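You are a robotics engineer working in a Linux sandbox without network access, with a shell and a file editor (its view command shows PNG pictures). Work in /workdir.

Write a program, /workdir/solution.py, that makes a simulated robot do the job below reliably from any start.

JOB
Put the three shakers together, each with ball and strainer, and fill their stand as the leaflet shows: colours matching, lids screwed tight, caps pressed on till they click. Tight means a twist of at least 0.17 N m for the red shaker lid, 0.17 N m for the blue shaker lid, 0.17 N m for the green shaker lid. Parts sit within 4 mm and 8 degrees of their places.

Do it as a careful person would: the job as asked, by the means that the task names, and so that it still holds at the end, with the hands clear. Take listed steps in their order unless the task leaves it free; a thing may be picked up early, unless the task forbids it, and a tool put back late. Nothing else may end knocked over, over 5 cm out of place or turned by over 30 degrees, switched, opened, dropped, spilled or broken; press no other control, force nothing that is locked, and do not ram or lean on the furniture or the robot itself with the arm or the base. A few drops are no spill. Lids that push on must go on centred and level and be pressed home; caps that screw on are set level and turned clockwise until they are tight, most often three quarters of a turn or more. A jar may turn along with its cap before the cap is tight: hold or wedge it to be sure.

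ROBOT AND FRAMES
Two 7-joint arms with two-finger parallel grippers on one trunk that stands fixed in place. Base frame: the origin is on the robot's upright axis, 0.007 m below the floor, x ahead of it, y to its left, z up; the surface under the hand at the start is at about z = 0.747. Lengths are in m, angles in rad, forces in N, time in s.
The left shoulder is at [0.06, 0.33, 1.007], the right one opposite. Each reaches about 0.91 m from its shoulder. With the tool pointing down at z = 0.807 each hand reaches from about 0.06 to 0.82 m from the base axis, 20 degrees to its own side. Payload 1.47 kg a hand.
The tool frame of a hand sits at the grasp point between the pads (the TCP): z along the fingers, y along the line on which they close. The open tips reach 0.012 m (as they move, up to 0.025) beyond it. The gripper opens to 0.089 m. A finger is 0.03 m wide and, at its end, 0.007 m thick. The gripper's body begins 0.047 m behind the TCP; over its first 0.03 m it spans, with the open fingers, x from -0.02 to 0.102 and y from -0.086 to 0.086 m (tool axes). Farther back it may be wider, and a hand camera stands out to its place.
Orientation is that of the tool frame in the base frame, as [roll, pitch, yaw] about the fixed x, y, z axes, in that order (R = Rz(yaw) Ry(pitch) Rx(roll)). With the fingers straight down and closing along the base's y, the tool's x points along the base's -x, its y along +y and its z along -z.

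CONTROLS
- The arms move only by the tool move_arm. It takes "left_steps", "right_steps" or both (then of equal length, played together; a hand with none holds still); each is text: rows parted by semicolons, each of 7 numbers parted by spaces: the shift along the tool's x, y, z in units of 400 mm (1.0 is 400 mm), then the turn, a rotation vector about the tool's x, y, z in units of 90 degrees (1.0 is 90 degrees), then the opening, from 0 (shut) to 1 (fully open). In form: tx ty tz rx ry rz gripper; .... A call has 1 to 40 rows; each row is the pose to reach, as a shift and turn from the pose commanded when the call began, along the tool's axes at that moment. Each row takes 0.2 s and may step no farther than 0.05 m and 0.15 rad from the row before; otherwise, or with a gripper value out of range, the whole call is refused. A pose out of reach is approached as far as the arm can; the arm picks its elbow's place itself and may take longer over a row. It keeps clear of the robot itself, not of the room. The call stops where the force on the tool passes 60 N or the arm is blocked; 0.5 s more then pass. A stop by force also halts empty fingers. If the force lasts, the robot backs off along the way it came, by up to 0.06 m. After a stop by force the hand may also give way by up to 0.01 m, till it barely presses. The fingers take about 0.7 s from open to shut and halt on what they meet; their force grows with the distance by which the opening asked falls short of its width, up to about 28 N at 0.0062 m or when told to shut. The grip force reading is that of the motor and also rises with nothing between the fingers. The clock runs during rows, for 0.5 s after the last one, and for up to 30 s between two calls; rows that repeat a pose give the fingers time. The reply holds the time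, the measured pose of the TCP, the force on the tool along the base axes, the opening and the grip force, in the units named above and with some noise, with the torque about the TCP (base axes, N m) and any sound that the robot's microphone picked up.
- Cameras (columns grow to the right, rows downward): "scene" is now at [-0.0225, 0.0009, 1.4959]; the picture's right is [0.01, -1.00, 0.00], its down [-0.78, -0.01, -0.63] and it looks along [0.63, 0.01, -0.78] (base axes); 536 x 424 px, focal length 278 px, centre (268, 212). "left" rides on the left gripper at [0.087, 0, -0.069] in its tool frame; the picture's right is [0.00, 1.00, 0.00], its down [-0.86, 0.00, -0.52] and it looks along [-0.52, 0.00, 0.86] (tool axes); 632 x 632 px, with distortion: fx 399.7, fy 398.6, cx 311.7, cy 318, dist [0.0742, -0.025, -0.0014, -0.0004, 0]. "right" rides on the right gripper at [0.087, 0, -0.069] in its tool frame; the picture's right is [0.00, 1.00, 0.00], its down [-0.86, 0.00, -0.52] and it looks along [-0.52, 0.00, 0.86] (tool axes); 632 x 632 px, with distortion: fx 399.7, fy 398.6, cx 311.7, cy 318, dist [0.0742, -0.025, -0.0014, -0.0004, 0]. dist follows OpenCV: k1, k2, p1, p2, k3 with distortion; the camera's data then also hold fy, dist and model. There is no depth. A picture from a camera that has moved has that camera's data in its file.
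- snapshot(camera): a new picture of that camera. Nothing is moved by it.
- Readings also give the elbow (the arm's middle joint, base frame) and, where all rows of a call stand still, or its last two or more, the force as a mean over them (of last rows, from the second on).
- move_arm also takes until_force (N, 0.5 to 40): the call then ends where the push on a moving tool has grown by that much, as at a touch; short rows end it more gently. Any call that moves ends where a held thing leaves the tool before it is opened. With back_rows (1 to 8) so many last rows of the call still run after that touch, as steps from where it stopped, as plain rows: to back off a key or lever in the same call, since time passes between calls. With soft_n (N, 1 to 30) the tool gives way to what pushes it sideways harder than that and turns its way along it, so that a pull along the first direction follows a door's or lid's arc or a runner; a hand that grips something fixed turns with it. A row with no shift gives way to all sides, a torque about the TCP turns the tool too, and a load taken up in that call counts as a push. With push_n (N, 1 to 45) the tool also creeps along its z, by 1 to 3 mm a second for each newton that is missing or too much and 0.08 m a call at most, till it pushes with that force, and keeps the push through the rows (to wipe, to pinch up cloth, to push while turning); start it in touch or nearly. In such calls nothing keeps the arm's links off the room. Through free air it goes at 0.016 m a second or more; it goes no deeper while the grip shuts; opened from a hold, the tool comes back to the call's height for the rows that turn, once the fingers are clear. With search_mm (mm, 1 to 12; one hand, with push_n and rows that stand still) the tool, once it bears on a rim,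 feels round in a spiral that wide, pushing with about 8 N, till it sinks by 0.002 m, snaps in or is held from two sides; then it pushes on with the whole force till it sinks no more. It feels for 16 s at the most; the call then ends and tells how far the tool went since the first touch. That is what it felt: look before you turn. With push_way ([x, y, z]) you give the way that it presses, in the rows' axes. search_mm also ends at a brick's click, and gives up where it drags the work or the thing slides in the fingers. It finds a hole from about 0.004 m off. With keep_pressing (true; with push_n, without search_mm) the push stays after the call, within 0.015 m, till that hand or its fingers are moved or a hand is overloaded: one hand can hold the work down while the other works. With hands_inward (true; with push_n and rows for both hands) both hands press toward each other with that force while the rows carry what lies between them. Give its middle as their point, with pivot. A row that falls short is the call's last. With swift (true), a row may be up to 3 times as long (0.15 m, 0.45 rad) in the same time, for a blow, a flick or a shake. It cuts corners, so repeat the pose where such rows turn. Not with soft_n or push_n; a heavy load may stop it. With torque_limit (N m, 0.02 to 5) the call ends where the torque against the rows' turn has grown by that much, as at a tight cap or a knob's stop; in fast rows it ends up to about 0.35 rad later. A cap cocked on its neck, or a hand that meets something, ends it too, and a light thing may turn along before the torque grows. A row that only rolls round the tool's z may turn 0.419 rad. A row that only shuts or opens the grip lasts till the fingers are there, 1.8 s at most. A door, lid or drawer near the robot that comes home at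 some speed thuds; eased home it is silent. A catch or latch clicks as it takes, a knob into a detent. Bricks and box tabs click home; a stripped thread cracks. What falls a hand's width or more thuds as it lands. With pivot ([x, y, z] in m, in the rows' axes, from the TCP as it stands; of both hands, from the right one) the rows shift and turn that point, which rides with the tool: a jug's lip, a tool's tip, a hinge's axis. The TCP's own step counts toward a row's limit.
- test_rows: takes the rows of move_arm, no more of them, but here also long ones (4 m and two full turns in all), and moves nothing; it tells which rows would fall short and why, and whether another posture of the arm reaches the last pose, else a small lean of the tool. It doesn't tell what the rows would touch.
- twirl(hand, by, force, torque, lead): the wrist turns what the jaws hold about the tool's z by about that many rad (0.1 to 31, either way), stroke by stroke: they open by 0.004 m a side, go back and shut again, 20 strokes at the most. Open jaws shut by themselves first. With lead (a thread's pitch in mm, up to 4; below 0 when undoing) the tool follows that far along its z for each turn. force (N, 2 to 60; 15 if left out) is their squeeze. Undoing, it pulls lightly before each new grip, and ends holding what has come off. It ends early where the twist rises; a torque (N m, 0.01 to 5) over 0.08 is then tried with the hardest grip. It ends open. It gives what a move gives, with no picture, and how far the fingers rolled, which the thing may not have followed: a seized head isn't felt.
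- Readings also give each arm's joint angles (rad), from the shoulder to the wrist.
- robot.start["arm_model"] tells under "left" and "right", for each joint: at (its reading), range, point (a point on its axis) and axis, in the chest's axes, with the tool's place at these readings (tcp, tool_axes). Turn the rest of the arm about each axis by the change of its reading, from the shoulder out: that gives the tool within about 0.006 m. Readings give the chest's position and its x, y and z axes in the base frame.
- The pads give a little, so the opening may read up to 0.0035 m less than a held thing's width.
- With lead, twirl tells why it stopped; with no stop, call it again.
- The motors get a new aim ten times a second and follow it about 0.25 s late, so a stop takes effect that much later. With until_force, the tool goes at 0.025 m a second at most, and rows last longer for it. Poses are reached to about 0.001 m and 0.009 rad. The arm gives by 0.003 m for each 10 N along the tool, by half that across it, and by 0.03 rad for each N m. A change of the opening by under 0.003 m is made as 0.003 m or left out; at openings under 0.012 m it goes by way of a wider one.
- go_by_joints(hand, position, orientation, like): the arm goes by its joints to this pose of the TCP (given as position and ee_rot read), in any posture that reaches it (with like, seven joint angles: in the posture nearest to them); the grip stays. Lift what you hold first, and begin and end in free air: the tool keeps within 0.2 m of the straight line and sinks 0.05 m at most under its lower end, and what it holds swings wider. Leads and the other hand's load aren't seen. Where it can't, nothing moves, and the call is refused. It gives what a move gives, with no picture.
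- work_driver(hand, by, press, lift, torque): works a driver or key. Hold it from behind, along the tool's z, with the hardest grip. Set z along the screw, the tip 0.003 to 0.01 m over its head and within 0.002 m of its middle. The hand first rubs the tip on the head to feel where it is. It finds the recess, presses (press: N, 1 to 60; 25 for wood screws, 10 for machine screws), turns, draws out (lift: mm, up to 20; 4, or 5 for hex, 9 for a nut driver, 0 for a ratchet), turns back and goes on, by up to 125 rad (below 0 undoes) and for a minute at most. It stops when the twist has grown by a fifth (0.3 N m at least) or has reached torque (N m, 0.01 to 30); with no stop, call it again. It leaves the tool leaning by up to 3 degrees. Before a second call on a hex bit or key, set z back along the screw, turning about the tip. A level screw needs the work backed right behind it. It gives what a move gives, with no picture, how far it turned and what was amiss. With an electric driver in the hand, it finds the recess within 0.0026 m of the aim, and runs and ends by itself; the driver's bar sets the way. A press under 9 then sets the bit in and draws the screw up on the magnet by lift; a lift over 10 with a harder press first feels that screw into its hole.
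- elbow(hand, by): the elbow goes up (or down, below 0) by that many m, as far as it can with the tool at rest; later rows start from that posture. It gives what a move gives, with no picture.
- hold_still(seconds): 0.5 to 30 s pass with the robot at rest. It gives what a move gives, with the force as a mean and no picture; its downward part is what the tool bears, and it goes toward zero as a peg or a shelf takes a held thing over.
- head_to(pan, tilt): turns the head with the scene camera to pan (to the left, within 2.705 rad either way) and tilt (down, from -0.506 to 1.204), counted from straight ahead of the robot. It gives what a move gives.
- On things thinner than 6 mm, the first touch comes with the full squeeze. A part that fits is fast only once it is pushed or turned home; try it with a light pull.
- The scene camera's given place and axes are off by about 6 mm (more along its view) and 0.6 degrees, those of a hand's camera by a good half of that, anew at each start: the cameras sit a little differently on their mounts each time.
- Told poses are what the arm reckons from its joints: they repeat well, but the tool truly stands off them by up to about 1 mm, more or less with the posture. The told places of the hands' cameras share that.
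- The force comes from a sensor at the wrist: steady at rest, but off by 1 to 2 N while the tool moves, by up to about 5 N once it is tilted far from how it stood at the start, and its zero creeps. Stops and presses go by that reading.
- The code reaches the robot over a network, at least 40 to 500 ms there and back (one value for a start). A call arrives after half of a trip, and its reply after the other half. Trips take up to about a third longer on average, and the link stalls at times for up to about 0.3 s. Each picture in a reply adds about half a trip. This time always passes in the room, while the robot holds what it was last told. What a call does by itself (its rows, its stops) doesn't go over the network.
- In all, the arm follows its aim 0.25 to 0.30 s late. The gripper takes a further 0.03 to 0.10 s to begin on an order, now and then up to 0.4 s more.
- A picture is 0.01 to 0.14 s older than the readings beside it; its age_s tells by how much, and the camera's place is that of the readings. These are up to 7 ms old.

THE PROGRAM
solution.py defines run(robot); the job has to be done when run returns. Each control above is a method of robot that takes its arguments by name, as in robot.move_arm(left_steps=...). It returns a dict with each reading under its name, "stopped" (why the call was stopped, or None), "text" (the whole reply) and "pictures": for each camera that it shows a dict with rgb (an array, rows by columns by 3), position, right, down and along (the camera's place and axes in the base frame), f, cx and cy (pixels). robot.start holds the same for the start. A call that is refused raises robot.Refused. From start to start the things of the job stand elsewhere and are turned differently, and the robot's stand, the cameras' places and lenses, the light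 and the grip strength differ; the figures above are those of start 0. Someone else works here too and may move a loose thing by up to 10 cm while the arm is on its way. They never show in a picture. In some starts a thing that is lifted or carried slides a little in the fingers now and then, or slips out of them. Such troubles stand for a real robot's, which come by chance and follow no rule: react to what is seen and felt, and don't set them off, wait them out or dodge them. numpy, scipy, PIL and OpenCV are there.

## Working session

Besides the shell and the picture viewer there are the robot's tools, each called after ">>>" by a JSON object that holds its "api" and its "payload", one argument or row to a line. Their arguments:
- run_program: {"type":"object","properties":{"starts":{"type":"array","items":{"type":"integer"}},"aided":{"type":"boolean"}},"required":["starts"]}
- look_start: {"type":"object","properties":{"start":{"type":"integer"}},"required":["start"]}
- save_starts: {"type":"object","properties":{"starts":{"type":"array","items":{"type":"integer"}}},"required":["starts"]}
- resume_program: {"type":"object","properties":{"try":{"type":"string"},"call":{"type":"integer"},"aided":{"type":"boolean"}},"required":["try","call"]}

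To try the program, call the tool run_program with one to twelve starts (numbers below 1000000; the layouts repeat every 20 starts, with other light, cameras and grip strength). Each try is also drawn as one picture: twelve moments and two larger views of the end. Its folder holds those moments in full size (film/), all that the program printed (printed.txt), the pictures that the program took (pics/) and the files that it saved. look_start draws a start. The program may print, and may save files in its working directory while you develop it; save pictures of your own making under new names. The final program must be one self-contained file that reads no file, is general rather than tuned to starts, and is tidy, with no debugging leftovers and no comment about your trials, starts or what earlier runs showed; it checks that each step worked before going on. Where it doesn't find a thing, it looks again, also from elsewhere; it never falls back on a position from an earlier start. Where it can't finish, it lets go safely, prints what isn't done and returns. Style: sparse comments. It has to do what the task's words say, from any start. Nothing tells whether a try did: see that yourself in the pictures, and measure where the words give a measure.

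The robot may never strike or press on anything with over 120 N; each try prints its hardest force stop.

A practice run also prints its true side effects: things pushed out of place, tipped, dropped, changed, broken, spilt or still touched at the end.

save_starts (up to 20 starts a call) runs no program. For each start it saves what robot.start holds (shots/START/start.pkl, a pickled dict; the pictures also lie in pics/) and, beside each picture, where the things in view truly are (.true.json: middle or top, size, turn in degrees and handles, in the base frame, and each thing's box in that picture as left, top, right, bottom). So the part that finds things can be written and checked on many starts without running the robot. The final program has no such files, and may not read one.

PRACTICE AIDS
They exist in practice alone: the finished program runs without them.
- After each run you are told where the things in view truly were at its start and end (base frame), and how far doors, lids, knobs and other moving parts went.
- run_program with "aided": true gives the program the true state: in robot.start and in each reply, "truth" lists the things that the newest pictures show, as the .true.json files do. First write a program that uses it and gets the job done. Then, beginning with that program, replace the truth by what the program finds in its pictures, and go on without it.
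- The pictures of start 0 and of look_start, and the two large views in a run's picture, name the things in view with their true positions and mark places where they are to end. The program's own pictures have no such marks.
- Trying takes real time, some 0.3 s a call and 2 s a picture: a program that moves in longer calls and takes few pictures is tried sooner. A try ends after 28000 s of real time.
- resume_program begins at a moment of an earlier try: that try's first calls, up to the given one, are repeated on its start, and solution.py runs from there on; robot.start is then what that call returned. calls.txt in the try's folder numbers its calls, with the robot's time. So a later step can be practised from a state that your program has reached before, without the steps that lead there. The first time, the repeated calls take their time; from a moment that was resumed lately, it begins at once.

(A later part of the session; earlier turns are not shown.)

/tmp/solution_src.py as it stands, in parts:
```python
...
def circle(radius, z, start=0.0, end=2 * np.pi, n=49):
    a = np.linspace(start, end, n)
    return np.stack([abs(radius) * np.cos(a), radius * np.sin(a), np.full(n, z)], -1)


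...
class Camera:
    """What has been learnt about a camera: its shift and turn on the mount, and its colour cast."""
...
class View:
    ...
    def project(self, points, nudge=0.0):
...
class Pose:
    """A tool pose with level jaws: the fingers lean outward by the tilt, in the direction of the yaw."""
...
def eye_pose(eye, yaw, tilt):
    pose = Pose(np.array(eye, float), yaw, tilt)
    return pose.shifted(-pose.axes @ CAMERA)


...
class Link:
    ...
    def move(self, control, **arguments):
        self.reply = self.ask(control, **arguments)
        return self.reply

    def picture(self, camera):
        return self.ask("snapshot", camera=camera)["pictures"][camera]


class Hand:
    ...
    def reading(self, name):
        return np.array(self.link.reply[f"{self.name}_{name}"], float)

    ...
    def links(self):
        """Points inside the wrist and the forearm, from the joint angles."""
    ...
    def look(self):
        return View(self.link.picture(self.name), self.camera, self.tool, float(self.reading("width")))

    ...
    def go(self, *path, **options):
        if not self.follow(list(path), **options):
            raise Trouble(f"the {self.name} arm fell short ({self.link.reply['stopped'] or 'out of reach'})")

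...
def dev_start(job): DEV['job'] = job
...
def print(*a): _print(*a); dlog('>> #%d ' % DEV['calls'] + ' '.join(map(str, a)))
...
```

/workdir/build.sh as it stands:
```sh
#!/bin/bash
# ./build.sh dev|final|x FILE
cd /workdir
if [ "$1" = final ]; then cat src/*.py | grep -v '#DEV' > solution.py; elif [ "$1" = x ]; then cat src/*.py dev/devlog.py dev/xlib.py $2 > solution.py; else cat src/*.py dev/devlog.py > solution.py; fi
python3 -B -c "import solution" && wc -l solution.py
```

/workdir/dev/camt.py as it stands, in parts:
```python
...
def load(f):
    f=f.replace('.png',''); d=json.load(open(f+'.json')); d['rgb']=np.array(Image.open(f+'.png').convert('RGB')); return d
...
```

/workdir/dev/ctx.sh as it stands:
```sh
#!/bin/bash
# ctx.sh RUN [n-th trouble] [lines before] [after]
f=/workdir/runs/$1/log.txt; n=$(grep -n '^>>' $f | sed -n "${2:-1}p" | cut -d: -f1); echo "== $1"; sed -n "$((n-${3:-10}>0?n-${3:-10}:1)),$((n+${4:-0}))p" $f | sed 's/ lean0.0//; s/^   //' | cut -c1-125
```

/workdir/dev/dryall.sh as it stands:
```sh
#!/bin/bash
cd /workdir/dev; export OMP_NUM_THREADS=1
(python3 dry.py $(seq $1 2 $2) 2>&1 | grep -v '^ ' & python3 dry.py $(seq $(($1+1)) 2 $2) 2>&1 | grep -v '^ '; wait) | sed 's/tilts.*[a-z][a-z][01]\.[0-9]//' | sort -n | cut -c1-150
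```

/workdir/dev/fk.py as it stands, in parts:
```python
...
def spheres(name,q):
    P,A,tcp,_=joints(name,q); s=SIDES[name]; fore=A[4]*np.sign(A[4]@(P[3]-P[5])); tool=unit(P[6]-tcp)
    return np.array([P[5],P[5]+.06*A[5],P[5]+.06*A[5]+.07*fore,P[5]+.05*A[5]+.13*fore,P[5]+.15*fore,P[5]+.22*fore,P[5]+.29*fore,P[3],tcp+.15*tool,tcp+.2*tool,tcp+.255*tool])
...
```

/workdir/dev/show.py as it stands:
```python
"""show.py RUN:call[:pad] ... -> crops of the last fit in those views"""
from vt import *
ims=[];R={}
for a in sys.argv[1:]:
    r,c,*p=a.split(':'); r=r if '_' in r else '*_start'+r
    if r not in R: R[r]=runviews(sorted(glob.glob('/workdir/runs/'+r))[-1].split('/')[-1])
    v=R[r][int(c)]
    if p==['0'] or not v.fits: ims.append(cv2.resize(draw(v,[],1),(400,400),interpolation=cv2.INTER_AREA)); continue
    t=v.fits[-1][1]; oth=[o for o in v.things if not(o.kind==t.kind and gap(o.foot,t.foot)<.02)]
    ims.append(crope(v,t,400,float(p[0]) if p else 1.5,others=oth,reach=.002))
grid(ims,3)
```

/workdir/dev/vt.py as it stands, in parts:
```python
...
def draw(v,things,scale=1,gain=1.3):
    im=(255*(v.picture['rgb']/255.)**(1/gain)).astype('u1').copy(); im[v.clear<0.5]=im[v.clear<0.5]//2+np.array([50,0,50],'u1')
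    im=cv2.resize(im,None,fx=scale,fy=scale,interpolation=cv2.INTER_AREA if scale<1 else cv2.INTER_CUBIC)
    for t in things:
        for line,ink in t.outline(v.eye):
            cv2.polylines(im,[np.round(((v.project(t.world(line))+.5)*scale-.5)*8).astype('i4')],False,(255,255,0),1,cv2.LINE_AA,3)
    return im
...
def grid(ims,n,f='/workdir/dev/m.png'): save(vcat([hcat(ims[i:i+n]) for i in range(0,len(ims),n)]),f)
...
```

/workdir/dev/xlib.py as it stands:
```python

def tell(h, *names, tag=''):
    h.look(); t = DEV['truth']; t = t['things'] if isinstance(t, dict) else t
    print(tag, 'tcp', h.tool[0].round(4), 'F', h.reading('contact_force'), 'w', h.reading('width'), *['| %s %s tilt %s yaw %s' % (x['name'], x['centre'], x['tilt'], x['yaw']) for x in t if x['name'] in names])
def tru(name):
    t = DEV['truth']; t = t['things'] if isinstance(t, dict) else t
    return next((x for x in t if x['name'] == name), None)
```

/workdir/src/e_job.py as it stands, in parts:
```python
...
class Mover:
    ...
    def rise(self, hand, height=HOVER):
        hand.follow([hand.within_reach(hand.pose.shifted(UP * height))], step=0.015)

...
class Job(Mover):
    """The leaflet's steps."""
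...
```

>>> {"api": "run_program", "payload": {
  "starts": [62,63,66,67,68,69,70,72,75,79],
  "aided": true
}}

```text
start 62: the program ran to its end; ended at 1328 s after 620 calls; force stops 0; side effects: none; picture: runs/024_start62/film.png
truly, at the start (base frame, m): shaker stand middle [0.703, 0.083, 0.764], turned -90.0 degrees; red shaker cup middle [0.522, 0.328, 0.826], turned -76.0 degrees; whisk ball middle [0.561, 0.257, 0.765], turned 176.0 degrees; blue shaker cup middle [0.851, 0.171, 0.826], turned -158.0 degrees; whisk ball middle [0.509, 0.406, 0.765], turned 119.0 degrees; strainer middle [0.577, 0.008, 0.759], turned -115.0 degrees; green shaker cup middle [0.615, 0.331, 0.826], turned 16.0 degrees; whisk ball middle [0.829, 0.302, 0.765], turned 18.0 degrees; strainer middle [0.469, -0.048, 0.759], turned -99.0 degrees; whey tub middle [0.516, -0.28, 0.79], turned -105.0 degrees; red shaker lid middle [0.707, -0.282, 0.769], turned 35.0 degrees; red spout cap middle [0.437, -0.218, 0.757], turned -110.0 degrees; blue shaker lid middle [0.568, 0.119, 0.769], turned -10.0 degrees; blue spout cap middle [0.581, -0.156, 0.757], turned 36.0 degrees; green shaker lid middle [0.704, -0.171, 0.769], turned -153.0 degrees; green spout cap middle [0.522, -0.209, 0.757], turned 135.0 degrees
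truly, at the end (base frame, m): shaker stand middle [0.703, 0.083, 0.764], turned -90.0 degrees; red shaker cup middle [0.702, 0.219, 0.834], turned -148.0 degrees; blue shaker cup middle [0.703, 0.128, 0.834], turned 179.0 degrees; green shaker cup middle [0.703, 0.039, 0.834], turned -53.0 degrees; whey tub middle [0.705, -0.052, 0.798], turned -76.0 degrees; red shaker lid middle [0.702, 0.219, 0.919], turned -139.0 degrees; red spout cap middle [0.702, 0.219, 0.935], turned -41.0 degrees; blue shaker lid middle [0.703, 0.128, 0.919], turned 104.0 degrees; blue spout cap middle [0.703, 0.128, 0.935], turned 85.0 degrees; green shaker lid middle [0.703, 0.039, 0.919], turned -6.0 degrees; green spout cap middle [0.703, 0.039, 0.935], turned -115.0 degrees; cable sheave middle [0.514, -0.64, 0.757], turned -90.0 degrees; address label middle [0.557, 0.705, 0.823], turned -90.0 degrees
blue shaker's ball: the ball slipped out of the fingers
All three shakers and the tub are in the stand.

start 63: the program ran to its end; ended at 1392 s after 637 calls; force stops 0; side effects: none; picture: runs/024_start63/film.png
truly, at the start (base frame, m): shaker stand middle [0.686, -0.045, 0.75], turned -87.0 degrees; red shaker cup middle [0.84, 0.342, 0.812], turned -95.0 degrees; whisk ball middle [0.522, 0.288, 0.751], turned 88.0 degrees; strainer middle [0.585, -0.078, 0.745], turned -53.0 degrees; blue shaker cup middle [0.663, 0.353, 0.812], turned 108.0 degrees; whisk ball middle [0.461, 0.099, 0.751], turned 93.0 degrees; strainer middle [0.553, 0.221, 0.745], turned -178.0 degrees; green shaker cup middle [0.641, 0.226, 0.812], turned -70.0 degrees; whisk ball middle [0.404, 0.157, 0.751], turned 144.0 degrees; strainer middle [0.565, 0.133, 0.745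], turned 158.0 degrees; whey tub middle [0.555, 0.041, 0.776], turned -130.0 degrees; red shaker lid middle [0.692, -0.409, 0.755], turned 31.0 degrees; red spout cap middle [0.523, -0.113, 0.743], turned 29.0 degrees; blue shaker lid middle [0.583, -0.326, 0.755], turned 36.0 degrees; blue spout cap middle [0.524, -0.402, 0.743], turned 1.0 degrees; green shaker lid middle [0.571, -0.227, 0.755], turned 177.0 degrees
truly, at the end (base frame, m): shaker stand middle [0.687, -0.045, 0.75], turned -87.0 degrees; red shaker cup middle [0.68, 0.089, 0.82], turned -137.0 degrees; blue shaker cup middle [0.684, -0.001, 0.82], turned 53.0 degrees; green shaker cup middle [0.689, -0.09, 0.82], turned -130.0 degrees; whey tub middle [0.694, -0.181, 0.784], turned -62.0 degrees; red shaker lid middle [0.68, 0.089, 0.905], turned -123.0 degrees; red spout cap middle [0.68, 0.089, 0.921], turned 49.0 degrees; blue shaker lid middle [0.684, -0.001, 0.905], turned -50.0 degrees; blue spout cap middle [0.684, -0.001, 0.921], turned -20.0 degrees; green shaker lid middle [0.689, -0.09, 0.905], turned 27.0 degrees; green spout cap middle [0.689, -0.09, 0.921], turned 170.0 degrees; address label middle [0.491, 0.567, 0.809], turned -86.0 degrees; label feeder middle [0.517, 0.569, 0.772], turned -86.0 degrees; red tape gun middle [0.403, 0.72, 0.763], turned 6.0 degrees
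red cup in the stand: the left arm fell short
green lid tight: the right arm has no room
All three shakers and the tub are in the stand.

start 66: the program ran to its end; ended at 1285 s after 577 calls; force stops 0; side effects: none; picture: runs/024_start66/film.png
truly, at the start (base frame, m): shaker stand middle [0.708, 0.04, 0.747], turned -88.0 degrees; red shaker cup middle [0.554, 0.255, 0.808], turned 16.0 degrees; whisk ball middle [0.618, 0.437, 0.748], turned -3.0 degrees; strainer middle [0.39, 0.286, 0.741], turned 55.0 degrees; blue shaker cup middle [0.551, 0.176, 0.808], turned -86.0 degrees; whisk ball middle [0.517, 0.371, 0.748], turned -106.0 degrees; strainer middle [0.777, 0.266, 0.741], turned 91.0 degrees; green shaker cup middle [0.646, 0.345, 0.808], turned 78.0 degrees; whisk ball middle [0.856, 0.204, 0.748], turned -70.0 degrees; strainer middle [0.527, 0.062, 0.741], turned -13.0 degrees; whey tub middle [0.562, -0.141, 0.773], turned 90.0 degrees; red shaker lid middle [0.684, -0.372, 0.752], turned -174.0 degrees; red spout cap middle [0.598, 0.041, 0.74], turned 71.0 degrees; blue shaker lid middle [0.479, -0.104, 0.752], turned -178.0 degrees; blue spout cap middle [0.593, -0.318, 0.74], turned -33.0 degrees; green shaker lid middle [0.505, -0.318, 0.752], turned 59.0 degrees
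truly, at the end (base frame, m): shaker stand middle [0.708, 0.04, 0.747], turned -88.0 degrees; red shaker cup middle [0.702, 0.175, 0.816], turned 67.0 degrees; blue shaker cup middle [0.706, 0.085, 0.816], turned -126.0 degrees; green shaker cup middle [0.71, -0.004, 0.816], turned 36.0 degrees; whey tub middle [0.714, -0.095, 0.781], turned 101.0 degrees; red shaker lid middle [0.702, 0.175, 0.902], turned 44.0 degrees; red spout cap middle [0.702, 0.175, 0.918], turned 120.0 degrees; blue shaker lid middle [0.706, 0.085, 0.902], turned -15.0 degrees; blue spout cap middle [0.706, 0.085, 0.918], turned -1.0 degrees; green shaker lid middle [0.71, -0.004, 0.902], turned -85.0 degrees; green spout cap middle [0.71, -0.004, 0.918], turned -80.0 degrees; address label middle [0.514, 0.639, 0.806], turned -87.0 degrees; label feeder middle [0.54, 0.64, 0.768], turned -87.0 degrees
green shaker's strainer: the strainer has moved
All three shakers and the tub are in the stand.

start 67: the program ran to its end; ended at 1228 s after 595 calls; force stops 0; side effects: none; picture: runs/024_start67/film.png
truly, at the start (base frame, m): shaker stand middle [0.734, 0.118, 0.758], turned -87.0 degrees; red shaker cup middle [0.637, 0.041, 0.82], turned -172.0 degrees; whisk ball middle [0.572, 0.361, 0.759], turned 85.0 degrees; strainer middle [0.628, 0.149, 0.753], turned 110.0 degrees; blue shaker cup middle [0.655, 0.349, 0.82], turned -176.0 degrees; whisk ball middle [0.5, 0.242, 0.759], turned 100.0 degrees; strainer middle [0.529, 0.108, 0.753], turned -7.0 degrees; green shaker cup middle [0.647, 0.46, 0.82], turned 152.0 degrees; whisk ball middle [0.496, 0.346, 0.759], turned 90.0 degrees; strainer middle [0.484, -0.027, 0.753], turned -73.0 degrees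; whey tub middle [0.616, -0.038, 0.784], turned 15.0 degrees; red shaker lid middle [0.645, -0.252, 0.763], turned -153.0 degrees; red spout cap middle [0.477, 0.043, 0.751], turned -80.0 degrees; blue shaker lid middle [0.588, -0.131, 0.763], turned 15.0 degrees; blue spout cap middle [0.444, -0.208, 0.751], turned 94.0 degrees; green shaker lid middle [0.73, -0.138, 0.763], turned -109.0 degrees
truly, at the end (base frame, m): shaker stand middle [0.734, 0.118, 0.758], turned -87.0 degrees; red shaker cup middle [0.729, 0.253, 0.828], turned 165.0 degrees; blue shaker cup middle [0.733, 0.163, 0.828], turned 166.0 degrees; green shaker cup middle [0.737, 0.072, 0.828], turned 68.0 degrees; whey tub middle [0.741, -0.017, 0.792], turned 23.0 degrees; red shaker lid middle [0.729, 0.253, 0.913], turned 31.0 degrees; red spout cap middle [0.729, 0.253, 0.929], turned -52.0 degrees; blue shaker lid middle [0.733, 0.163, 0.913], turned -59.0 degrees; blue spout cap middle [0.733, 0.163, 0.929], turned 146.0 degrees; green shaker lid middle [0.737, 0.072, 0.913], turned 58.0 degrees; green spout cap middle [0.737, 0.072, 0.929], turned -115.0 degrees; address label middle [0.533, 0.716, 0.817], turned -86.0 degrees
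All three shakers and the tub are in the stand.

start 68: the program ran to its end; ended at 1343 s after 630 calls; force stops 0; side effects: none; picture: runs/024_start68/film.png
truly, at the start (base frame, m): shaker stand middle [0.627, -0.135, 0.766], turned -96.0 degrees; red shaker cup middle [0.512, -0.022, 0.827], turned 96.0 degrees; whisk ball middle [0.818, 0.129, 0.767], turned -167.0 degrees; strainer middle [0.516, 0.073, 0.76], turned -83.0 degrees; blue shaker cup middle [0.512, 0.163, 0.827], turned -148.0 degrees; whisk ball middle [0.426, 0.074, 0.767], turned 25.0 degrees; strainer middle [0.385, -0.128, 0.76], turned -50.0 degrees; green shaker cup middle [0.59, 0.246, 0.827], turned -176.0 degrees; whisk ball middle [0.763, 0.053, 0.767], turned -62.0 degrees; strainer middle [0.406, -0.232, 0.76], turned 63.0 degrees; whey tub middle [0.505, -0.102, 0.792], turned 78.0 degrees; red shaker lid middle [0.457, -0.537, 0.771], turned 4.0 degrees; red spout cap middle [0.568, -0.478, 0.759], turned 39.0 degrees; blue shaker lid middle [0.495, -0.362, 0.771], turned -24.0 degrees; blue spout cap middle [0.32, -0.345, 0.759], turned 156.0 degrees; green shaker lid middle [0.602, -0.395, 0.771], turned 96.0 degrees
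truly, at the end (base frame, m): shaker stand middle [0.627, -0.135, 0.766], turned -96.0 degrees; red shaker cup middle [0.641, 0.0, 0.835], turned 82.0 degrees; blue shaker cup middle [0.632, -0.09, 0.835], turned 152.0 degrees; green shaker cup middle [0.623, -0.179, 0.835], turned 164.0 degrees; whey tub middle [0.615, -0.269, 0.8], turned 57.0 degrees; red shaker lid middle [0.641, 0.0, 0.921], turned -125.0 degrees; red spout cap middle [0.641, 0.0, 0.937], turned 85.0 degrees; blue shaker lid middle [0.632, -0.09, 0.921], turned -170.0 degrees; blue spout cap middle [0.632, -0.09, 0.937], turned -177.0 degrees; green shaker lid middle [0.623, -0.179, 0.921], turned -64.0 degrees; green spout cap middle [0.623, -0.179, 0.937], turned -123.0 degrees; address label middle [0.523, 0.525, 0.825], turned -95.0 degrees; label feeder middle [0.549, 0.523, 0.787], turned -95.0 degrees; red tape gun middle [0.462, 0.691, 0.779], turned -3.0 degrees
red shaker's strainer: the strainer slipped out of the fingers
green shaker's lid: the green lid has moved
All three shakers and the tub are in the stand.

start 69: the program ran to its end; ended at 1600 s after 669 calls; force stops 0; side effects: none; picture: runs/024_start69/film.png
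truly, at the start (base frame, m): shaker stand middle [0.673, -0.048, 0.761], turned -74.0 degrees; red shaker cup middle [0.622, 0.34, 0.822], turned -148.0 degrees; strainer middle [0.476, 0.153, 0.755], turned 27.0 degrees; blue shaker cup middle [0.642, 0.213, 0.822], turned 170.0 degrees; whisk ball middle [0.469, 0.317, 0.762], turned 132.0 degrees; strainer middle [0.824, 0.105, 0.755], turned -97.0 degrees; green shaker cup middle [0.803, 0.198, 0.822], turned -37.0 degrees; whisk ball middle [0.828, 0.315, 0.762], turned 168.0 degrees; strainer middle [0.48, -0.112, 0.755], turned -143.0 degrees; whey tub middle [0.529, 0.057, 0.787], turned -16.0 degrees; red shaker lid middle [0.683, -0.289, 0.766], turned 31.0 degrees; red spout cap middle [0.545, -0.265, 0.754], turned -5.0 degrees; blue shaker lid middle [0.536, -0.339, 0.766], turned 17.0 degrees; blue spout cap middle [0.66, -0.366, 0.754], turned -6.0 degrees; green shaker lid middle [0.468, -0.209, 0.766], turned -41.0 degrees; green spout cap middle [0.464, -0.378, 0.754], turned 75.0 degrees
truly, at the end (base frame, m): shaker stand middle [0.674, -0.048, 0.761], turned -74.0 degrees; red shaker cup middle [0.636, 0.08, 0.83], turned 165.0 degrees; blue shaker cup middle [0.661, -0.006, 0.83], turned 129.0 degrees; green shaker cup middle [0.687, -0.092, 0.83], turned -77.0 degrees; whey tub middle [0.713, -0.178, 0.795], turned -37.0 degrees; red shaker lid middle [0.636, 0.08, 0.916], turned -173.0 degrees; red spout cap middle [0.636, 0.08, 0.932], turned 23.0 degrees; blue shaker lid middle [0.661, -0.006, 0.916], turned 175.0 degrees; blue spout cap middle [0.661, -0.006, 0.932], turned 32.0 degrees; green shaker lid middle [0.687, -0.092, 0.916], turned -142.0 degrees; green spout cap middle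 [0.687, -0.092, 0.932], turned 102.0 degrees; address label middle [0.547, 0.623, 0.82], turned -88.0 degrees; label feeder middle [0.573, 0.624, 0.782], turned -88.0 degrees
tub in the stand: the tub doesn't go into its place
All three shakers and the tub are in the stand.

start 70: the program ran to its end; ended at 678 s after 328 calls; force stops 0; side effects: sk tub is still touched; picture: runs/024_start70/film.png
truly, at the start (base frame, m): shaker stand middle [0.724, 0.069, 0.751], turned -86.0 degrees; red shaker cup middle [0.6, 0.273, 0.813], turned -174.0 degrees; whisk ball middle [0.606, 0.394, 0.752], turned 3.0 degrees; strainer middle [0.463, -0.024, 0.746], turned 12.0 degrees; blue shaker cup middle [0.498, 0.397, 0.813], turned -135.0 degrees; whisk ball middle [0.477, 0.253, 0.752], turned 34.0 degrees; strainer middle [0.577, 0.2, 0.746], turned -74.0 degrees; green shaker cup middle [0.688, 0.337, 0.813], turned 47.0 degrees; whisk ball middle [0.542, 0.032, 0.752], turned -125.0 degrees; strainer middle [0.596, -0.04, 0.746], turned -25.0 degrees; whey tub middle [0.472, -0.298, 0.777], turned 48.0 degrees; red shaker lid middle [0.566, -0.198, 0.756], turned 85.0 degrees; red spout cap middle [0.599, 0.119, 0.744], turned -10.0 degrees; blue shaker lid middle [0.629, -0.312, 0.756], turned -85.0 degrees; blue spout cap middle [0.725, -0.314, 0.744], turned 124.0 degrees; green shaker lid middle [0.708, -0.195, 0.756], turned 14.0 degrees
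truly, at the end (base frame, m): shaker stand middle [0.724, 0.069, 0.751], turned -86.0 degrees; red shaker cup middle [0.715, 0.204, 0.821], turned 147.0 degrees; strainer middle [0.729, 0.025, 0.896], turned 28.0 degrees; blue shaker cup middle [0.481, 0.04, 0.813], turned -166.0 degrees; green shaker cup middle [0.728, 0.025, 0.821], turned 21.0 degrees; whey tub middle [0.476, -0.295, 0.78], turned 47.0 degrees; red shaker lid middle [0.715, 0.204, 0.906], turned -113.0 degrees; red spout cap middle [0.599, 0.119, 0.744], turned -10.0 degrees; blue shaker lid middle [0.481, 0.04, 0.904], turned -46.0 degrees; blue spout cap middle [0.725, -0.314, 0.744], turned 124.0 degrees; green shaker lid middle [0.708, -0.195, 0.756], turned 14.0 degrees; green spout cap middle [0.543, 0.129, 0.744], turned 126.0 degrees; leaflet middle [0.894, -0.138, 0.868], turned -92.0 degrees
blue shaker's strainer: the strainer has moved
blue lid tight: the left arm has no room
blue lid tight: something is in the way at the blue loose shaker
Stopped because there is no clear way for the right hand. Not done: blue lid tight, blue shaker in the stand, green shaker's lid, green lid tight, red shaker's cap, red cap clicked, blue shaker's cap, blue cap clicked, green shaker's cap, green cap clicked, tub in the stand.

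start 72: the program ran to its end; ended at 2022 s after 840 calls; force stops 0; side effects: none; picture: runs/024_start72/film.png
truly, at the start (base frame, m): shaker stand middle [0.782, 0.051, 0.759], turned -97.0 degrees; red shaker cup middle [0.925, 0.301, 0.82], turned 7.0 degrees; strainer middle [0.634, 0.216, 0.753], turned -78.0 degrees; blue shaker cup middle [0.557, 0.25, 0.82], turned 105.0 degrees; whisk ball middle [0.587, 0.421, 0.76], turned 8.0 degrees; strainer middle [0.616, 0.07, 0.753], turned -100.0 degrees; green shaker cup middle [0.725, 0.322, 0.82], turned -29.0 degrees; whisk ball middle [0.523, 0.076, 0.76], turned 52.0 degrees; strainer middle [0.535, -0.172, 0.753], turned 46.0 degrees; whey tub middle [0.621, -0.369, 0.785], turned -6.0 degrees; red shaker lid middle [0.701, -0.281, 0.764], turned -77.0 degrees; red spout cap middle [0.526, -0.027, 0.752], turned -5.0 degrees; blue shaker lid middle [0.624, -0.154, 0.764], turned 67.0 degrees; blue spout cap middle [0.6, -0.251, 0.752], turned 84.0 degrees; green shaker lid middle [0.72, -0.184, 0.764], turned 53.0 degrees; green spout cap middle [0.588, -0.025, 0.752], turned -144.0 degrees
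truly, at the end (base frame, m): shaker stand middle [0.782, 0.051, 0.759], turned -97.0 degrees; red shaker cup middle [0.798, 0.185, 0.828], turned 20.0 degrees; blue shaker cup middle [0.788, 0.097, 0.828], turned 88.0 degrees; green shaker cup middle [0.778, 0.006, 0.828], turned -54.0 degrees; strainer middle [0.778, 0.007, 0.903], turned 57.0 degrees; whey tub middle [0.621, -0.369, 0.785], turned -6.0 degrees; red shaker lid middle [0.798, 0.185, 0.914], turned 107.0 degrees; red spout cap middle [0.798, 0.185, 0.93], turned 10.0 degrees; blue shaker lid middle [0.788, 0.097, 0.914], turned -10.0 degrees; blue spout cap middle [0.788, 0.097, 0.931], turned 126.0 degrees; green shaker lid middle [0.778, 0.006, 0.914], turned -126.0 degrees; green spout cap middle [0.588, -0.025, 0.752], turned -144.0 degrees; cable sheave middle [0.531, -0.657, 0.752], turned -94.0 degrees
red cup in the stand: the stand is not where it was
green shaker's strainer: the strainer is not to be seen
blue cap clicked: the blue capped shaker is not where it was
blue cap clicked: the blue capped shaker is not where it was
blue cap clicked: the blue capped shaker is not where it was
blue cap clicked: the blue capped shaker is not where it was
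blue cap clicked: the blue capped shaker is not where it was
blue cap clicked: the blue capped shaker is not where it was
Stopped because the blue capped shaker is not where it was. Not done: blue cap clicked, green shaker's cap, green cap clicked, tub in the stand.

start 75: the program ran to its end; ended at 1409 s after 611 calls; force stops 0; side effects: none; picture: runs/024_start75/film.png
truly, at the start (base frame, m): shaker stand middle [0.742, 0.277, 0.765], turned 6.0 degrees; red shaker cup middle [0.412, 0.405, 0.826], turned -78.0 degrees; whisk ball middle [0.678, 0.479, 0.766], turned 97.0 degrees; strainer middle [0.473, -0.135, 0.759], turned 99.0 degrees; blue shaker cup middle [0.54, 0.435, 0.826], turned 27.0 degrees; whisk ball middle [0.699, 0.182, 0.766], turned -135.0 degrees; strainer middle [0.458, -0.031, 0.759], turned -12.0 degrees; green shaker cup middle [0.487, 0.311, 0.826], turned 84.0 degrees; whisk ball middle [0.439, 0.047, 0.766], turned 158.0 degrees; strainer middle [0.528, -0.244, 0.759], turned 175.0 degrees; whey tub middle [0.62, 0.144, 0.791], turned 158.0 degrees; red shaker lid middle [0.576, -0.1, 0.77], turned -74.0 degrees; red spout cap middle [0.473, 0.21, 0.758], turned -41.0 degrees; blue shaker lid middle [0.691, 0.028, 0.77], turned -69.0 degrees; blue spout cap middle [0.517, 0.063, 0.758], turned 26.0 degrees; green shaker lid middle [0.683, -0.131, 0.77], turned 119.0 degrees
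truly, at the end (base frame, m): shaker stand middle [0.586, 0.24, 0.765], turned 6.0 degrees; red shaker cup middle [0.452, 0.226, 0.834], turned -119.0 degrees; blue shaker cup middle [0.541, 0.236, 0.834], turned -8.0 degrees; green shaker cup middle [0.631, 0.246, 0.834], turned 66.0 degrees; whey tub middle [0.72, 0.254, 0.799], turned -99.0 degrees; red shaker lid middle [0.452, 0.226, 0.92], turned 132.0 degrees; red spout cap middle [0.452, 0.226, 0.936], turned -16.0 degrees; blue shaker lid middle [0.541, 0.236, 0.92], turned 115.0 degrees; blue spout cap middle [0.541, 0.236, 0.936], turned 91.0 degrees; green shaker lid middle [0.631, 0.246, 0.92], turned -25.0 degrees; green spout cap middle [0.631, 0.246, 0.936], turned 31.0 degrees; address label middle [0.45, 0.707, 0.824], turned -83.0 degrees; label feeder middle [0.475, 0.71, 0.786], turned -83.0 degrees; cable sheave middle [0.555, -0.635, 0.758], turned -83.0 degrees
All three shakers and the tub are in the stand.

start 79: the program ran to its end; ended at 1679 s after 759 calls; force stops 0; side effects: none; picture: runs/024_start79/film.png
truly, at the start (base frame, m): shaker stand middle [0.651, 0.031, 0.75], turned 176.0 degrees; red shaker cup middle [0.473, 0.202, 0.812], turned 38.0 degrees; whisk ball middle [0.486, -0.066, 0.751], turned 72.0 degrees; strainer middle [0.421, -0.078, 0.745], turned -82.0 degrees; blue shaker cup middle [0.59, 0.339, 0.812], turned 107.0 degrees; whisk ball middle [0.616, 0.209, 0.751], turned 149.0 degrees; strainer middle [0.593, 0.135, 0.745], turned -73.0 degrees; green shaker cup middle [0.567, -0.153, 0.812], turned -16.0 degrees; whisk ball middle [0.367, 0.275, 0.751], turned -42.0 degrees; strainer middle [0.574, -0.271, 0.745], turned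 111.0 degrees; whey tub middle [0.33, -0.309, 0.776], turned -103.0 degrees; red shaker lid middle [0.566, -0.512, 0.755], turned -142.0 degrees; red spout cap middle [0.396, -0.328, 0.743], turned 172.0 degrees; blue shaker lid middle [0.338, -0.466, 0.755], turned -141.0 degrees; blue spout cap middle [0.4, -0.255, 0.743], turned 44.0 degrees; green shaker lid middle [0.546, -0.386, 0.755], turned 172.0 degrees
truly, at the end (base frame, m): shaker stand middle [0.651, 0.031, 0.75], turned 176.0 degrees; red shaker cup middle [0.787, 0.022, 0.82], turned 20.0 degrees; strainer middle [0.697, 0.028, 0.895], turned -75.0 degrees; blue shaker cup middle [0.697, 0.028, 0.82], turned 60.0 degrees; green shaker cup middle [0.607, 0.034, 0.82], turned 1.0 degrees; strainer middle [0.607, 0.033, 0.895], turned 139.0 degrees; whey tub middle [0.33, -0.309, 0.776], turned -103.0 degrees; red shaker lid middle [0.787, 0.022, 0.905], turned 114.0 degrees; red spout cap middle [0.787, 0.022, 0.921], turned -152.0 degrees; blue shaker lid middle [0.697, 0.028, 0.905], turned 109.0 degrees; blue spout cap middle [0.361, -0.237, 0.747], turned -75.0 degrees; green shaker lid middle [0.607, 0.034, 0.905], turned 53.0 degrees; green spout cap middle [0.461, -0.153, 0.743], turned 87.0 degrees; address label middle [0.516, 0.528, 0.809], turned -95.0 degrees; label feeder middle [0.542, 0.526, 0.772], turned -95.0 degrees; red tape gun middle [0.454, 0.693, 0.763], turned -3.0 degrees
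red shaker's strainer: the strainer slipped out of the fingers
blue shaker's cap: the blue cap is not to be seen
blue shaker's cap: the blue cap slipped out of the fingers
blue shaker's cap: the fingers missed the blue cap
blue shaker's cap: the blue cap has moved
blue shaker's cap: the fingers missed the blue cap
blue shaker's cap: the blue cap has moved
Stopped because the blue cap has moved. Not done: blue shaker's cap, blue cap clicked, green shaker's cap, green cap clicked, tub in the stand.
```

```bash
cd /workdir; grep -h -E "empty|wire " runs/024*/log.txt | awk '{a[$1]=a[$1]" "$2} END{for(k in a)print k,a[k]}'; for s in 62 63 66 67 68 69 72 75 79; do grep -h -E "cap top|  press" runs/024_start$s/log.txt | awk '{printf "%s ", ($1=="cap"? "["$3" "$4"]" : $2":"$3)}'; echo; done; grep -E "arm room|hardest|blocked|left the tool" runs/024*/log.txt | grep -v "twist\|snap" | sed 's/runs.024_start//; s/.log.txt://; s/; the commanded pose.*//' | cut -c1-170; grep -h holding runs/024*/log.txt | cut -c9-120 | awk '{print $1,$3,$(NF-8),$(NF-7),$(NF-6),$(NF-2)}' | tr '\n' ';'
```

```text
wire  0.24 0.24 0.30 0.17 0.30 0.39 0.21 0.23 0.47 0.41 0.40 0.27 0.23 0.23 0.32 0.19 0.30 0.26 0.42 0.39 0.28 0.20 0.20 0.30 0.29 0.27 0.32 0.22 0.34 0.21
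empty  0.01 0.02 0.02 0.02 0.02 0.03 0.02 0.03 0.03 0.02 0.03 0.02 0.02 0.02 0.02 0.02 0.02 0.02 0.02 0.02 0.02 0.02 0.02 0.02 0.02 0.02 0.02 0.01 0.02 0.02
[3.0 t0.26] 15:2.2 30:1.0 [2.9 t0.26] 15:2.4 30:1.2 [2.6 t0.52] 15:1.9 30:1.0 
[2.4 t0.26] 15:1.9 30:1.9 45:2.0 [2.4 t0.52] 15:1.9 30:2.0 45:1.9 [3.4 t0.26] 15:2.9 30:2.5 45:2.5 
[2.2 t0.26] 15:1.5 30:1.6 45:1.7 [2.2 t0.52] 15:1.6 30:1.5 45:1.4 [2.7 t0.52] 15:1.9 30:1.9 45:1.7 
[2.1 t0.26] 15:0.3 [2.6 t0.26] 15:1.0 [2.8 t0.52] 15:1.3 
[1.5 t0.52] 15:0.8 30:0.5 45:0.7 [2.5 t0.0] 15:2.1 30:1.0 [2.7 t0.0] 15:2.3 30:2.0 45:0.9 
[1.5 t0.26] 15:1.1 30:0.0 [0.3 t0.52] 15:-0.4 30:-1.4 [2.2 t0.26] 15:1.6 30:1.8 45:1.8 
[1.9 t0.52] 15:1.2 30:1.0 45:0.9 
[2.2 t0.0] 15:0.7 [2.9 t0.0] 15:1.0 

62   ! #123 ['heard: thud', 'stopped in row 5 (left hand): the held thing left the tool
63   ! arm room 0.042 [ 1.957 -1.829 -1.813  2.491 -0.613  0.25  -1.295] |#433 939s
68   ! #167 ['heard: thud', 'stopped in row 11 (right hand): the held thing left the tool
70   ! arm room 0.029 [ 1.874 -1.845 -1.878  2.506 -0.915  0.091 -1.065] |#321 657s
70   ! arm room 0.056 [ 2.382 -1.485 -1.758  1.906  0.192  0.88  -1.836] |#326 672s
70   ! #327 ['the right forearm leant on something, up to 70 N', 'hardest press of base, trunk or arm so far: 68 N', 'stopped in row 21 (right hand): the arm was blocked 
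70   ! #328 ['the right forearm leant on something, up to 70 N', 'hardest press of base, trunk or arm so far: 69 N', 'stopped in row 6 (right hand): the arm was blocked (
79   ! #172 ['heard: thud', 'stopped in row 10 (left hand): the held thing left the tool
79   ! #596 ['heard: thud', 'stopped in row 12 (left hand): the held thing left the tool
left -1.57 -2.08 ] elbow ];left -1.57 0.122 0.244 -2.086] 0.9339];left -1.57 0.188 0.382 -2.091] 0.9522];right 1.57 0.26 -2.026] elbow 0.921];right 1.57 0.272 -1.969] elbow 0.9152];left -1.57 0.272 -1.97 ] 0.9139];left -1.57 0.443 -2.161] elbow ];left -1.57 0.452 -1.84 ] 0.9078];left -1.57 -0.304 0.463 -1.829] 0.9059];left -1.57 0.19 0.337 -2.107] 0.9439];left -1.8 0.276 0.709 -2.108] 0.9851];left -1.8 0.716 -2.114] elbow ];left -1.57 0.192 0.422 -2.091] 0.9582];left -1.57 0.251 0.417 -2.136] 0.9651];left -1.57 0.286 0.426 -2.162] 0.971];left -1.57 0.272 -1.787] elbow ];left -1.57 0.175 0.37 -2.093] 0.947];left -1.57 0.168 0.37 -2.084] 0.9479];left -1.35 -0.094 0.106 -2.007] 0.8979];left -1.57 -0.07 0.363 -1.874] 0.9079];left -1.57 0.374 -2.1 ] 0.9419];left -1.57 0.463 0.623 -2.149] 0.9751];right 1.57 -2.04 ] elbow 0.9422];right 1.57 0.428 -2.063] elbow 0.9561];right 1.57 0.44 -2.037] elbow 0.953];left -1.57 -0.072 0.178 -2.059] 0.9179];left -1.57 0.187 -2.368] elbow ];left -1.57 0.115 0.175 -2.199] 0.9319];
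```

```bash
cd /workdir && dev/ctx.sh 024_start63 1 4;  dev/ctx.sh 024_start69 1 22 | grep -v stand; dev/ctx.sh 024_start70 2 2 22; dev/ctx.sh 024_start72 1 2;  dev/ctx.sh 024_start72 2 2; dev/ctx.sh 024_start72 3 4; dev/ctx.sh 024_start79 2 2 9
```

```text
== 024_start63
red cup [0.84  0.343] -> stand [0.679 0.09 ] left t0.4 y0.0 -0.4 |#49 106s
>> #51 red cup in the stand: the left arm fell short
== 024_start69
#510 seen tub d(0.1 0.2 0.2) q0.94 err(0.2 -0.6 1.3) tt0
#512 seen tub d(0.2 0.3 0.5) q0.56 err(0.5 -0.3 1.8) tt0
#514 seen tub d(0.5 0.0 0.6) q0.70 err(0.7 0.4 2.0) tt0
held #517 tub d(-5.1 0.0 -2.3) lean3.0 q0.70 err(-2.0 -3.1 -0.4) tt0
set above 21.7 |#520 1271s
held #523 tub d(0.2 0.0 0.1) lean0.4 q0.73 err(-1.3 -2.6 0.1) tt2
set above 21.8 |#526 1280s
held #529 tub d(-9.1 -0.0 1.3) lean7.9 q0.77 err(-4.3 -4.5 0.4) tt3
set above 22.2 |#532 1290s
held #535 tub d(-3.8 -0.0 -0.9) lean2.7 q0.67 err(-5.3 -5.5 -1.1) tt11
set above 20.3 |#538 1299s
held #541 tub d(-2.4 -0.0 -0.6) lean1.4 q0.61 err(-5.0 -6.5 -2.4) tt13
set above 19.9 |#544 1308s
held #547 tub d(-2.1 0.0 -0.2) lean1.6 q0.58 err(-6.2 -7.2 -2.8) tt14
set above 20.7 |#550 1318s
== 024_start70
#321 seen blue loose shaker d(0.0 0.3 -0.5) q0.93 err(-0.1 -0.4 -1.0) tt0
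! arm room 0.029 [ 1.874 -1.845 -1.878  2.506 -0.915  0.091 -1.065] |#321 657s
>> #321 blue lid tight: the left arm has no room
#326 seen blue loose shaker d(0.2 0.1 -0.3) q0.95 err(0.1 -0.3 -1.3) tt0
! arm room 0.056 [ 2.382 -1.485 -1.758  1.906  0.192  0.88  -1.836] |#326 672s
! #327 ['the right forearm leant on something, up to 70 N', 'hardest press of base, trunk or arm so far: 68 N', 'stopped in r
! #328 ['the right forearm leant on something, up to 70 N', 'hardest press of base, trunk or arm so far: 69 N', 'stopped in r
>> #328 blue lid tight: something is in the way at the blue loose shaker
>> #328 Stopped because there is no clear way for the right hand. Not done: blue lid tight, blue shaker in the stand, green s
cpu 28
== 024_start72
held #59 red cup d(-0.5 -0.0 0.4) lean0.5 q0.96 err(0.4 0.2 0.2) tt1
#59 seen stand d(-0.1 0.0 0.0) q0.27 err(0.2 1.1 0.8) tt0
>> #59 red cup in the stand: the stand is not where it was
== 024_start72
#243 seen strainer d(-1.1 -0.2 -1.6) q1.00 err(-0.4 0.5 0.5) tt0
#245 seen strainer d(-3.0 0.4 0.0) q0.06 err(-3.4 92.9 0.5) tt0
>> #245 green shaker's strainer: the strainer is not to be seen
== 024_start72
held #587 blue cap d(-0.2 -0.0 0.1) q0.95 err(0.7 0.9 1.0) tt0
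#587 seen blue shaker d(0.2 -0.1 -1.7) q1.00 err(-0.1 0.6 -0.5) tt0
set above 0.4 |#590 1412s
#594 seen blue capped shaker d(-0.2 0.1 -0.0) q0.10 err(-0.3 0.6 -0.5) tt0
>> #594 blue cap clicked: the blue capped shaker is not where it was
== 024_start79
#539 seen blue cap d(-0.1 -0.1 0.5) q1.00 err(-0.2 -0.3 -0.0) tt0
#541 seen blue cap d(-1.0 -0.7 -0.0) q0.02 err(50.8 -79.0 -0.0) tt0
>> #541 blue shaker's cap: the blue cap is not to be seen
#587 stock blue cap d(0.0 0.0 0.0) q0.00
blue cap [ 0.347 -0.178] -> blue shaker [0.696 0.028] left t0.6 y-1.3 -0.4 |#587 1296s snap
#590 seen blue cap d(0.7 0.6 0.5) q0.93 err(0.1 -0.1 0.1) tt0
#592 seen blue cap d(-0.0 -0.1 -0.0) q1.00 err(0.1 -0.2 0.1) tt0
#594 seen blue cap d(0.4 0.7 0.3) q1.00 err(-0.5 0.6 0.4) tt0
! #596 ['heard: thud', 'stopped in row 12 (left hand): the held thing left the tool; the commanded pose is now the measured o
>> #596 blue shaker's cap: the blue cap slipped out of the fingers
#644 stock blue cap d(0.0 0.6 0.0) q0.01
blue cap [ 0.363 -0.235] -> blue shaker [0.696 0.028] right t0.6 y-1.3 0.5 |#644 1424s
```

```bash
cd /workdir && grep -h "  press" runs/024_start63/log.txt | head -6 | cut -c1-110; cat > dev/x1.py <<'EOF'
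def _run(robot):
    j = Job(robot); dev_start(j); l, h = j.hands
    print(h.reading('joint angles').tolist(), h.links.round(3).tolist())
    l.go(eye_pose((0.40, 0.12, 1.12), -1.5, 1.3)); l.look()
    j.rise(h, 0.13); print(h.reading('joint angles').tolist()); l.look()
    l.go(l.home)
    j.link.move('elbow', hand='right', by=0.08); h.aim = h.tool; print(h.reading('joint angles').tolist(), h.reading('elbow'))
    j.rise(h, -0.06); print(h.reading('joint angles').tolist(), h.reading('elbow'))
    j.link.picture('scene')
    h.go(Pose(np.array([0.45, -0.05, 1.1]), 1.57, 1.57), Pose(np.array([0.68, -0.2, 1.02]), 0.2, 0.3)); print(h.reading('joint angles').tolist()); j.link.picture('scene')
EOF
./build.sh x dev/x1.py; cd dev; OMP_NUM_THREADS=1 python3 show.py 72:59:0.6 72:594:1.2 69:517:0
```

```text
   press 15 1.9 |#515 1146s F[-3.0, 1.0, 16.0] T[0.03, 0.02, 0.0]
   press 30 1.9 |#516 1148s F[-4.0, 2.0, 30.0] T[0.11, 0.13, 0.0]
   press 45 2.0 |#517 1151s F[-2.0, 0.0, 4.0] T[-0.03, -0.11, -0.02] snap
   press 15 1.9 |#545 1210s F[-3.0, 1.0, 15.0] T[0.04, -0.14, 0.06]
   press 30 2.0 |#546 1212s F[-5.0, 2.0, 30.0] T[0.04, -0.1, 0.04]
   press 45 1.9 |#547 1215s F[-3.0, 1.0, 4.0] T[-0.02, -0.18, 0.03] snap
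1532 solution.py
```

View /workdir/dev/m.png

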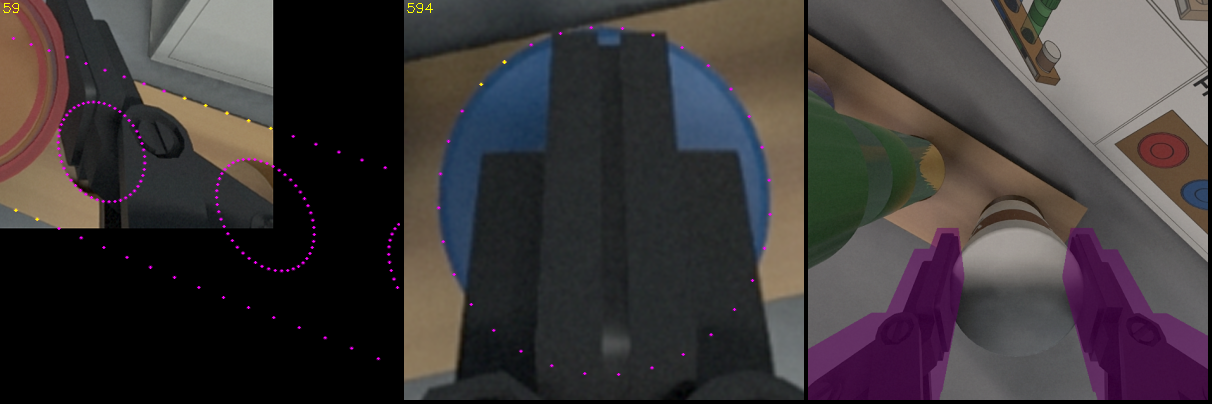

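>>> {"api": "resume_program", "payload": {
  "try": "024_start70",
  "call": 328
}}

```text
start 70: the program ran to its end; ended at 700 s after 11 calls; force stops 0; side effects: none; picture: runs/025_start70/film.png
truly, at the start (base frame, m): shaker stand middle [0.724, 0.069, 0.751], turned -86.0 degrees; red shaker cup middle [0.6, 0.273, 0.813], turned -174.0 degrees; whisk ball middle [0.606, 0.394, 0.752], turned 3.0 degrees; strainer middle [0.463, -0.024, 0.746], turned 12.0 degrees; blue shaker cup middle [0.498, 0.397, 0.813], turned -135.0 degrees; whisk ball middle [0.477, 0.253, 0.752], turned 34.0 degrees; strainer middle [0.577, 0.2, 0.746], turned -74.0 degrees; green shaker cup middle [0.688, 0.337, 0.813], turned 47.0 degrees; whisk ball middle [0.542, 0.032, 0.752], turned -125.0 degrees; strainer middle [0.596, -0.04, 0.746], turned -25.0 degrees; whey tub middle [0.472, -0.298, 0.777], turned 48.0 degrees; red shaker lid middle [0.566, -0.198, 0.756], turned 85.0 degrees; red spout cap middle [0.599, 0.119, 0.744], turned -10.0 degrees; blue shaker lid middle [0.629, -0.312, 0.756], turned -85.0 degrees; blue spout cap middle [0.725, -0.314, 0.744], turned 124.0 degrees; green shaker lid middle [0.708, -0.195, 0.756], turned 14.0 degrees
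truly, at the end (base frame, m): shaker stand middle [0.724, 0.069, 0.751], turned -86.0 degrees; red shaker cup middle [0.715, 0.204, 0.821], turned 147.0 degrees; strainer middle [0.729, 0.025, 0.896], turned 28.0 degrees; blue shaker cup middle [0.481, 0.04, 0.813], turned -166.0 degrees; green shaker cup middle [0.728, 0.025, 0.821], turned 21.0 degrees; strainer middle [0.481, 0.04, 0.888], turned 9.0 degrees; whey tub middle [0.472, -0.297, 0.777], turned 46.0 degrees; red shaker lid middle [0.715, 0.204, 0.906], turned -113.0 degrees; red spout cap middle [0.599, 0.119, 0.744], turned -10.0 degrees; blue shaker lid middle [0.481, 0.04, 0.904], turned -46.0 degrees; blue spout cap middle [0.725, -0.314, 0.744], turned 124.0 degrees; green shaker lid middle [0.708, -0.195, 0.756], turned 14.0 degrees; green spout cap middle [0.543, 0.129, 0.744], turned 126.0 degrees; leaflet middle [0.894, -0.138, 0.868], turned -92.0 degrees
[2.449, -1.592, -1.852, 1.803, 0.127, 0.911, -1.946] [[0.528, -0.215, 0.889], [0.547, -0.207, 0.945], [0.518, -0.267, 0.964], [0.466, -0.346, 0.929], [0.437, -0.406, 0.947], [0.404, -0.476, 0.968]]
[2.388, -1.421, -1.672, 1.89, 0.222, 0.894, -1.747]
[2.457, -1.11, -1.857, 1.861, 0.63, 1.018, -2.014] [ 0.3001 -0.4611  1.1241]
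[2.505, -1.196, -1.941, 1.84, 0.59, 1.005, -2.091] [ 0.3138 -0.457   1.0969]
[0.803, 0.393, -0.724, 1.576, 0.325, 0.983, -0.19]
```

```bash
cd /workdir/dev && export OMP_NUM_THREADS=1 && python3 - <<'EOF' 2>&1 | tail
from fk import *
fs=sorted(glob.glob('../runs/025_start70/pics/*.png'),key=lambda f:int(f.split('/')[-1].split('_')[0]))[-4:]; print(fs)
Q=[[2.449,-1.592,-1.852,1.803,0.127,0.911,-1.946],[2.388,-1.421,-1.672,1.89,0.222,0.894,-1.747],[2.505,-1.196,-1.941,1.84,0.59,1.005,-2.091],[0.803,0.393,-0.724,1.576,0.325,0.983,-0.19]]
ims=[]
for f,q in zip(fs,Q):
    v=View(load(f),Camera()); S=spheres('right',q); p=v.project(S); c=p[[0,1,3,4,8,10]].mean(0); r=.042*v.picture['f']/((S-v.eye)@v.told_axes[:,2]); k=55/r[0]
    M=np.array([[k,0,290-k*c[0]],[0,k,210-k*c[1]]]); im=cv2.warpAffine(draw(v,[],1),M,(580,420),flags=cv2.INTER_CUBIC)
    for i,(a,b) in enumerate(zip(p*k+M[:,2],r*k)): cv2.circle(im,tuple(a.astype(int)),int(b),(255,255,0) if i in(1,2,3) else (255,0,0),1)
    ims.append(im)
grid(ims,2)
EOF
```

```text
['../runs/025_start70/pics/376_left.png', '../runs/025_start70/pics/378_left.png', '../runs/025_start70/pics/382_scene.png', '../runs/025_start70/pics/385_scene.png']
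```

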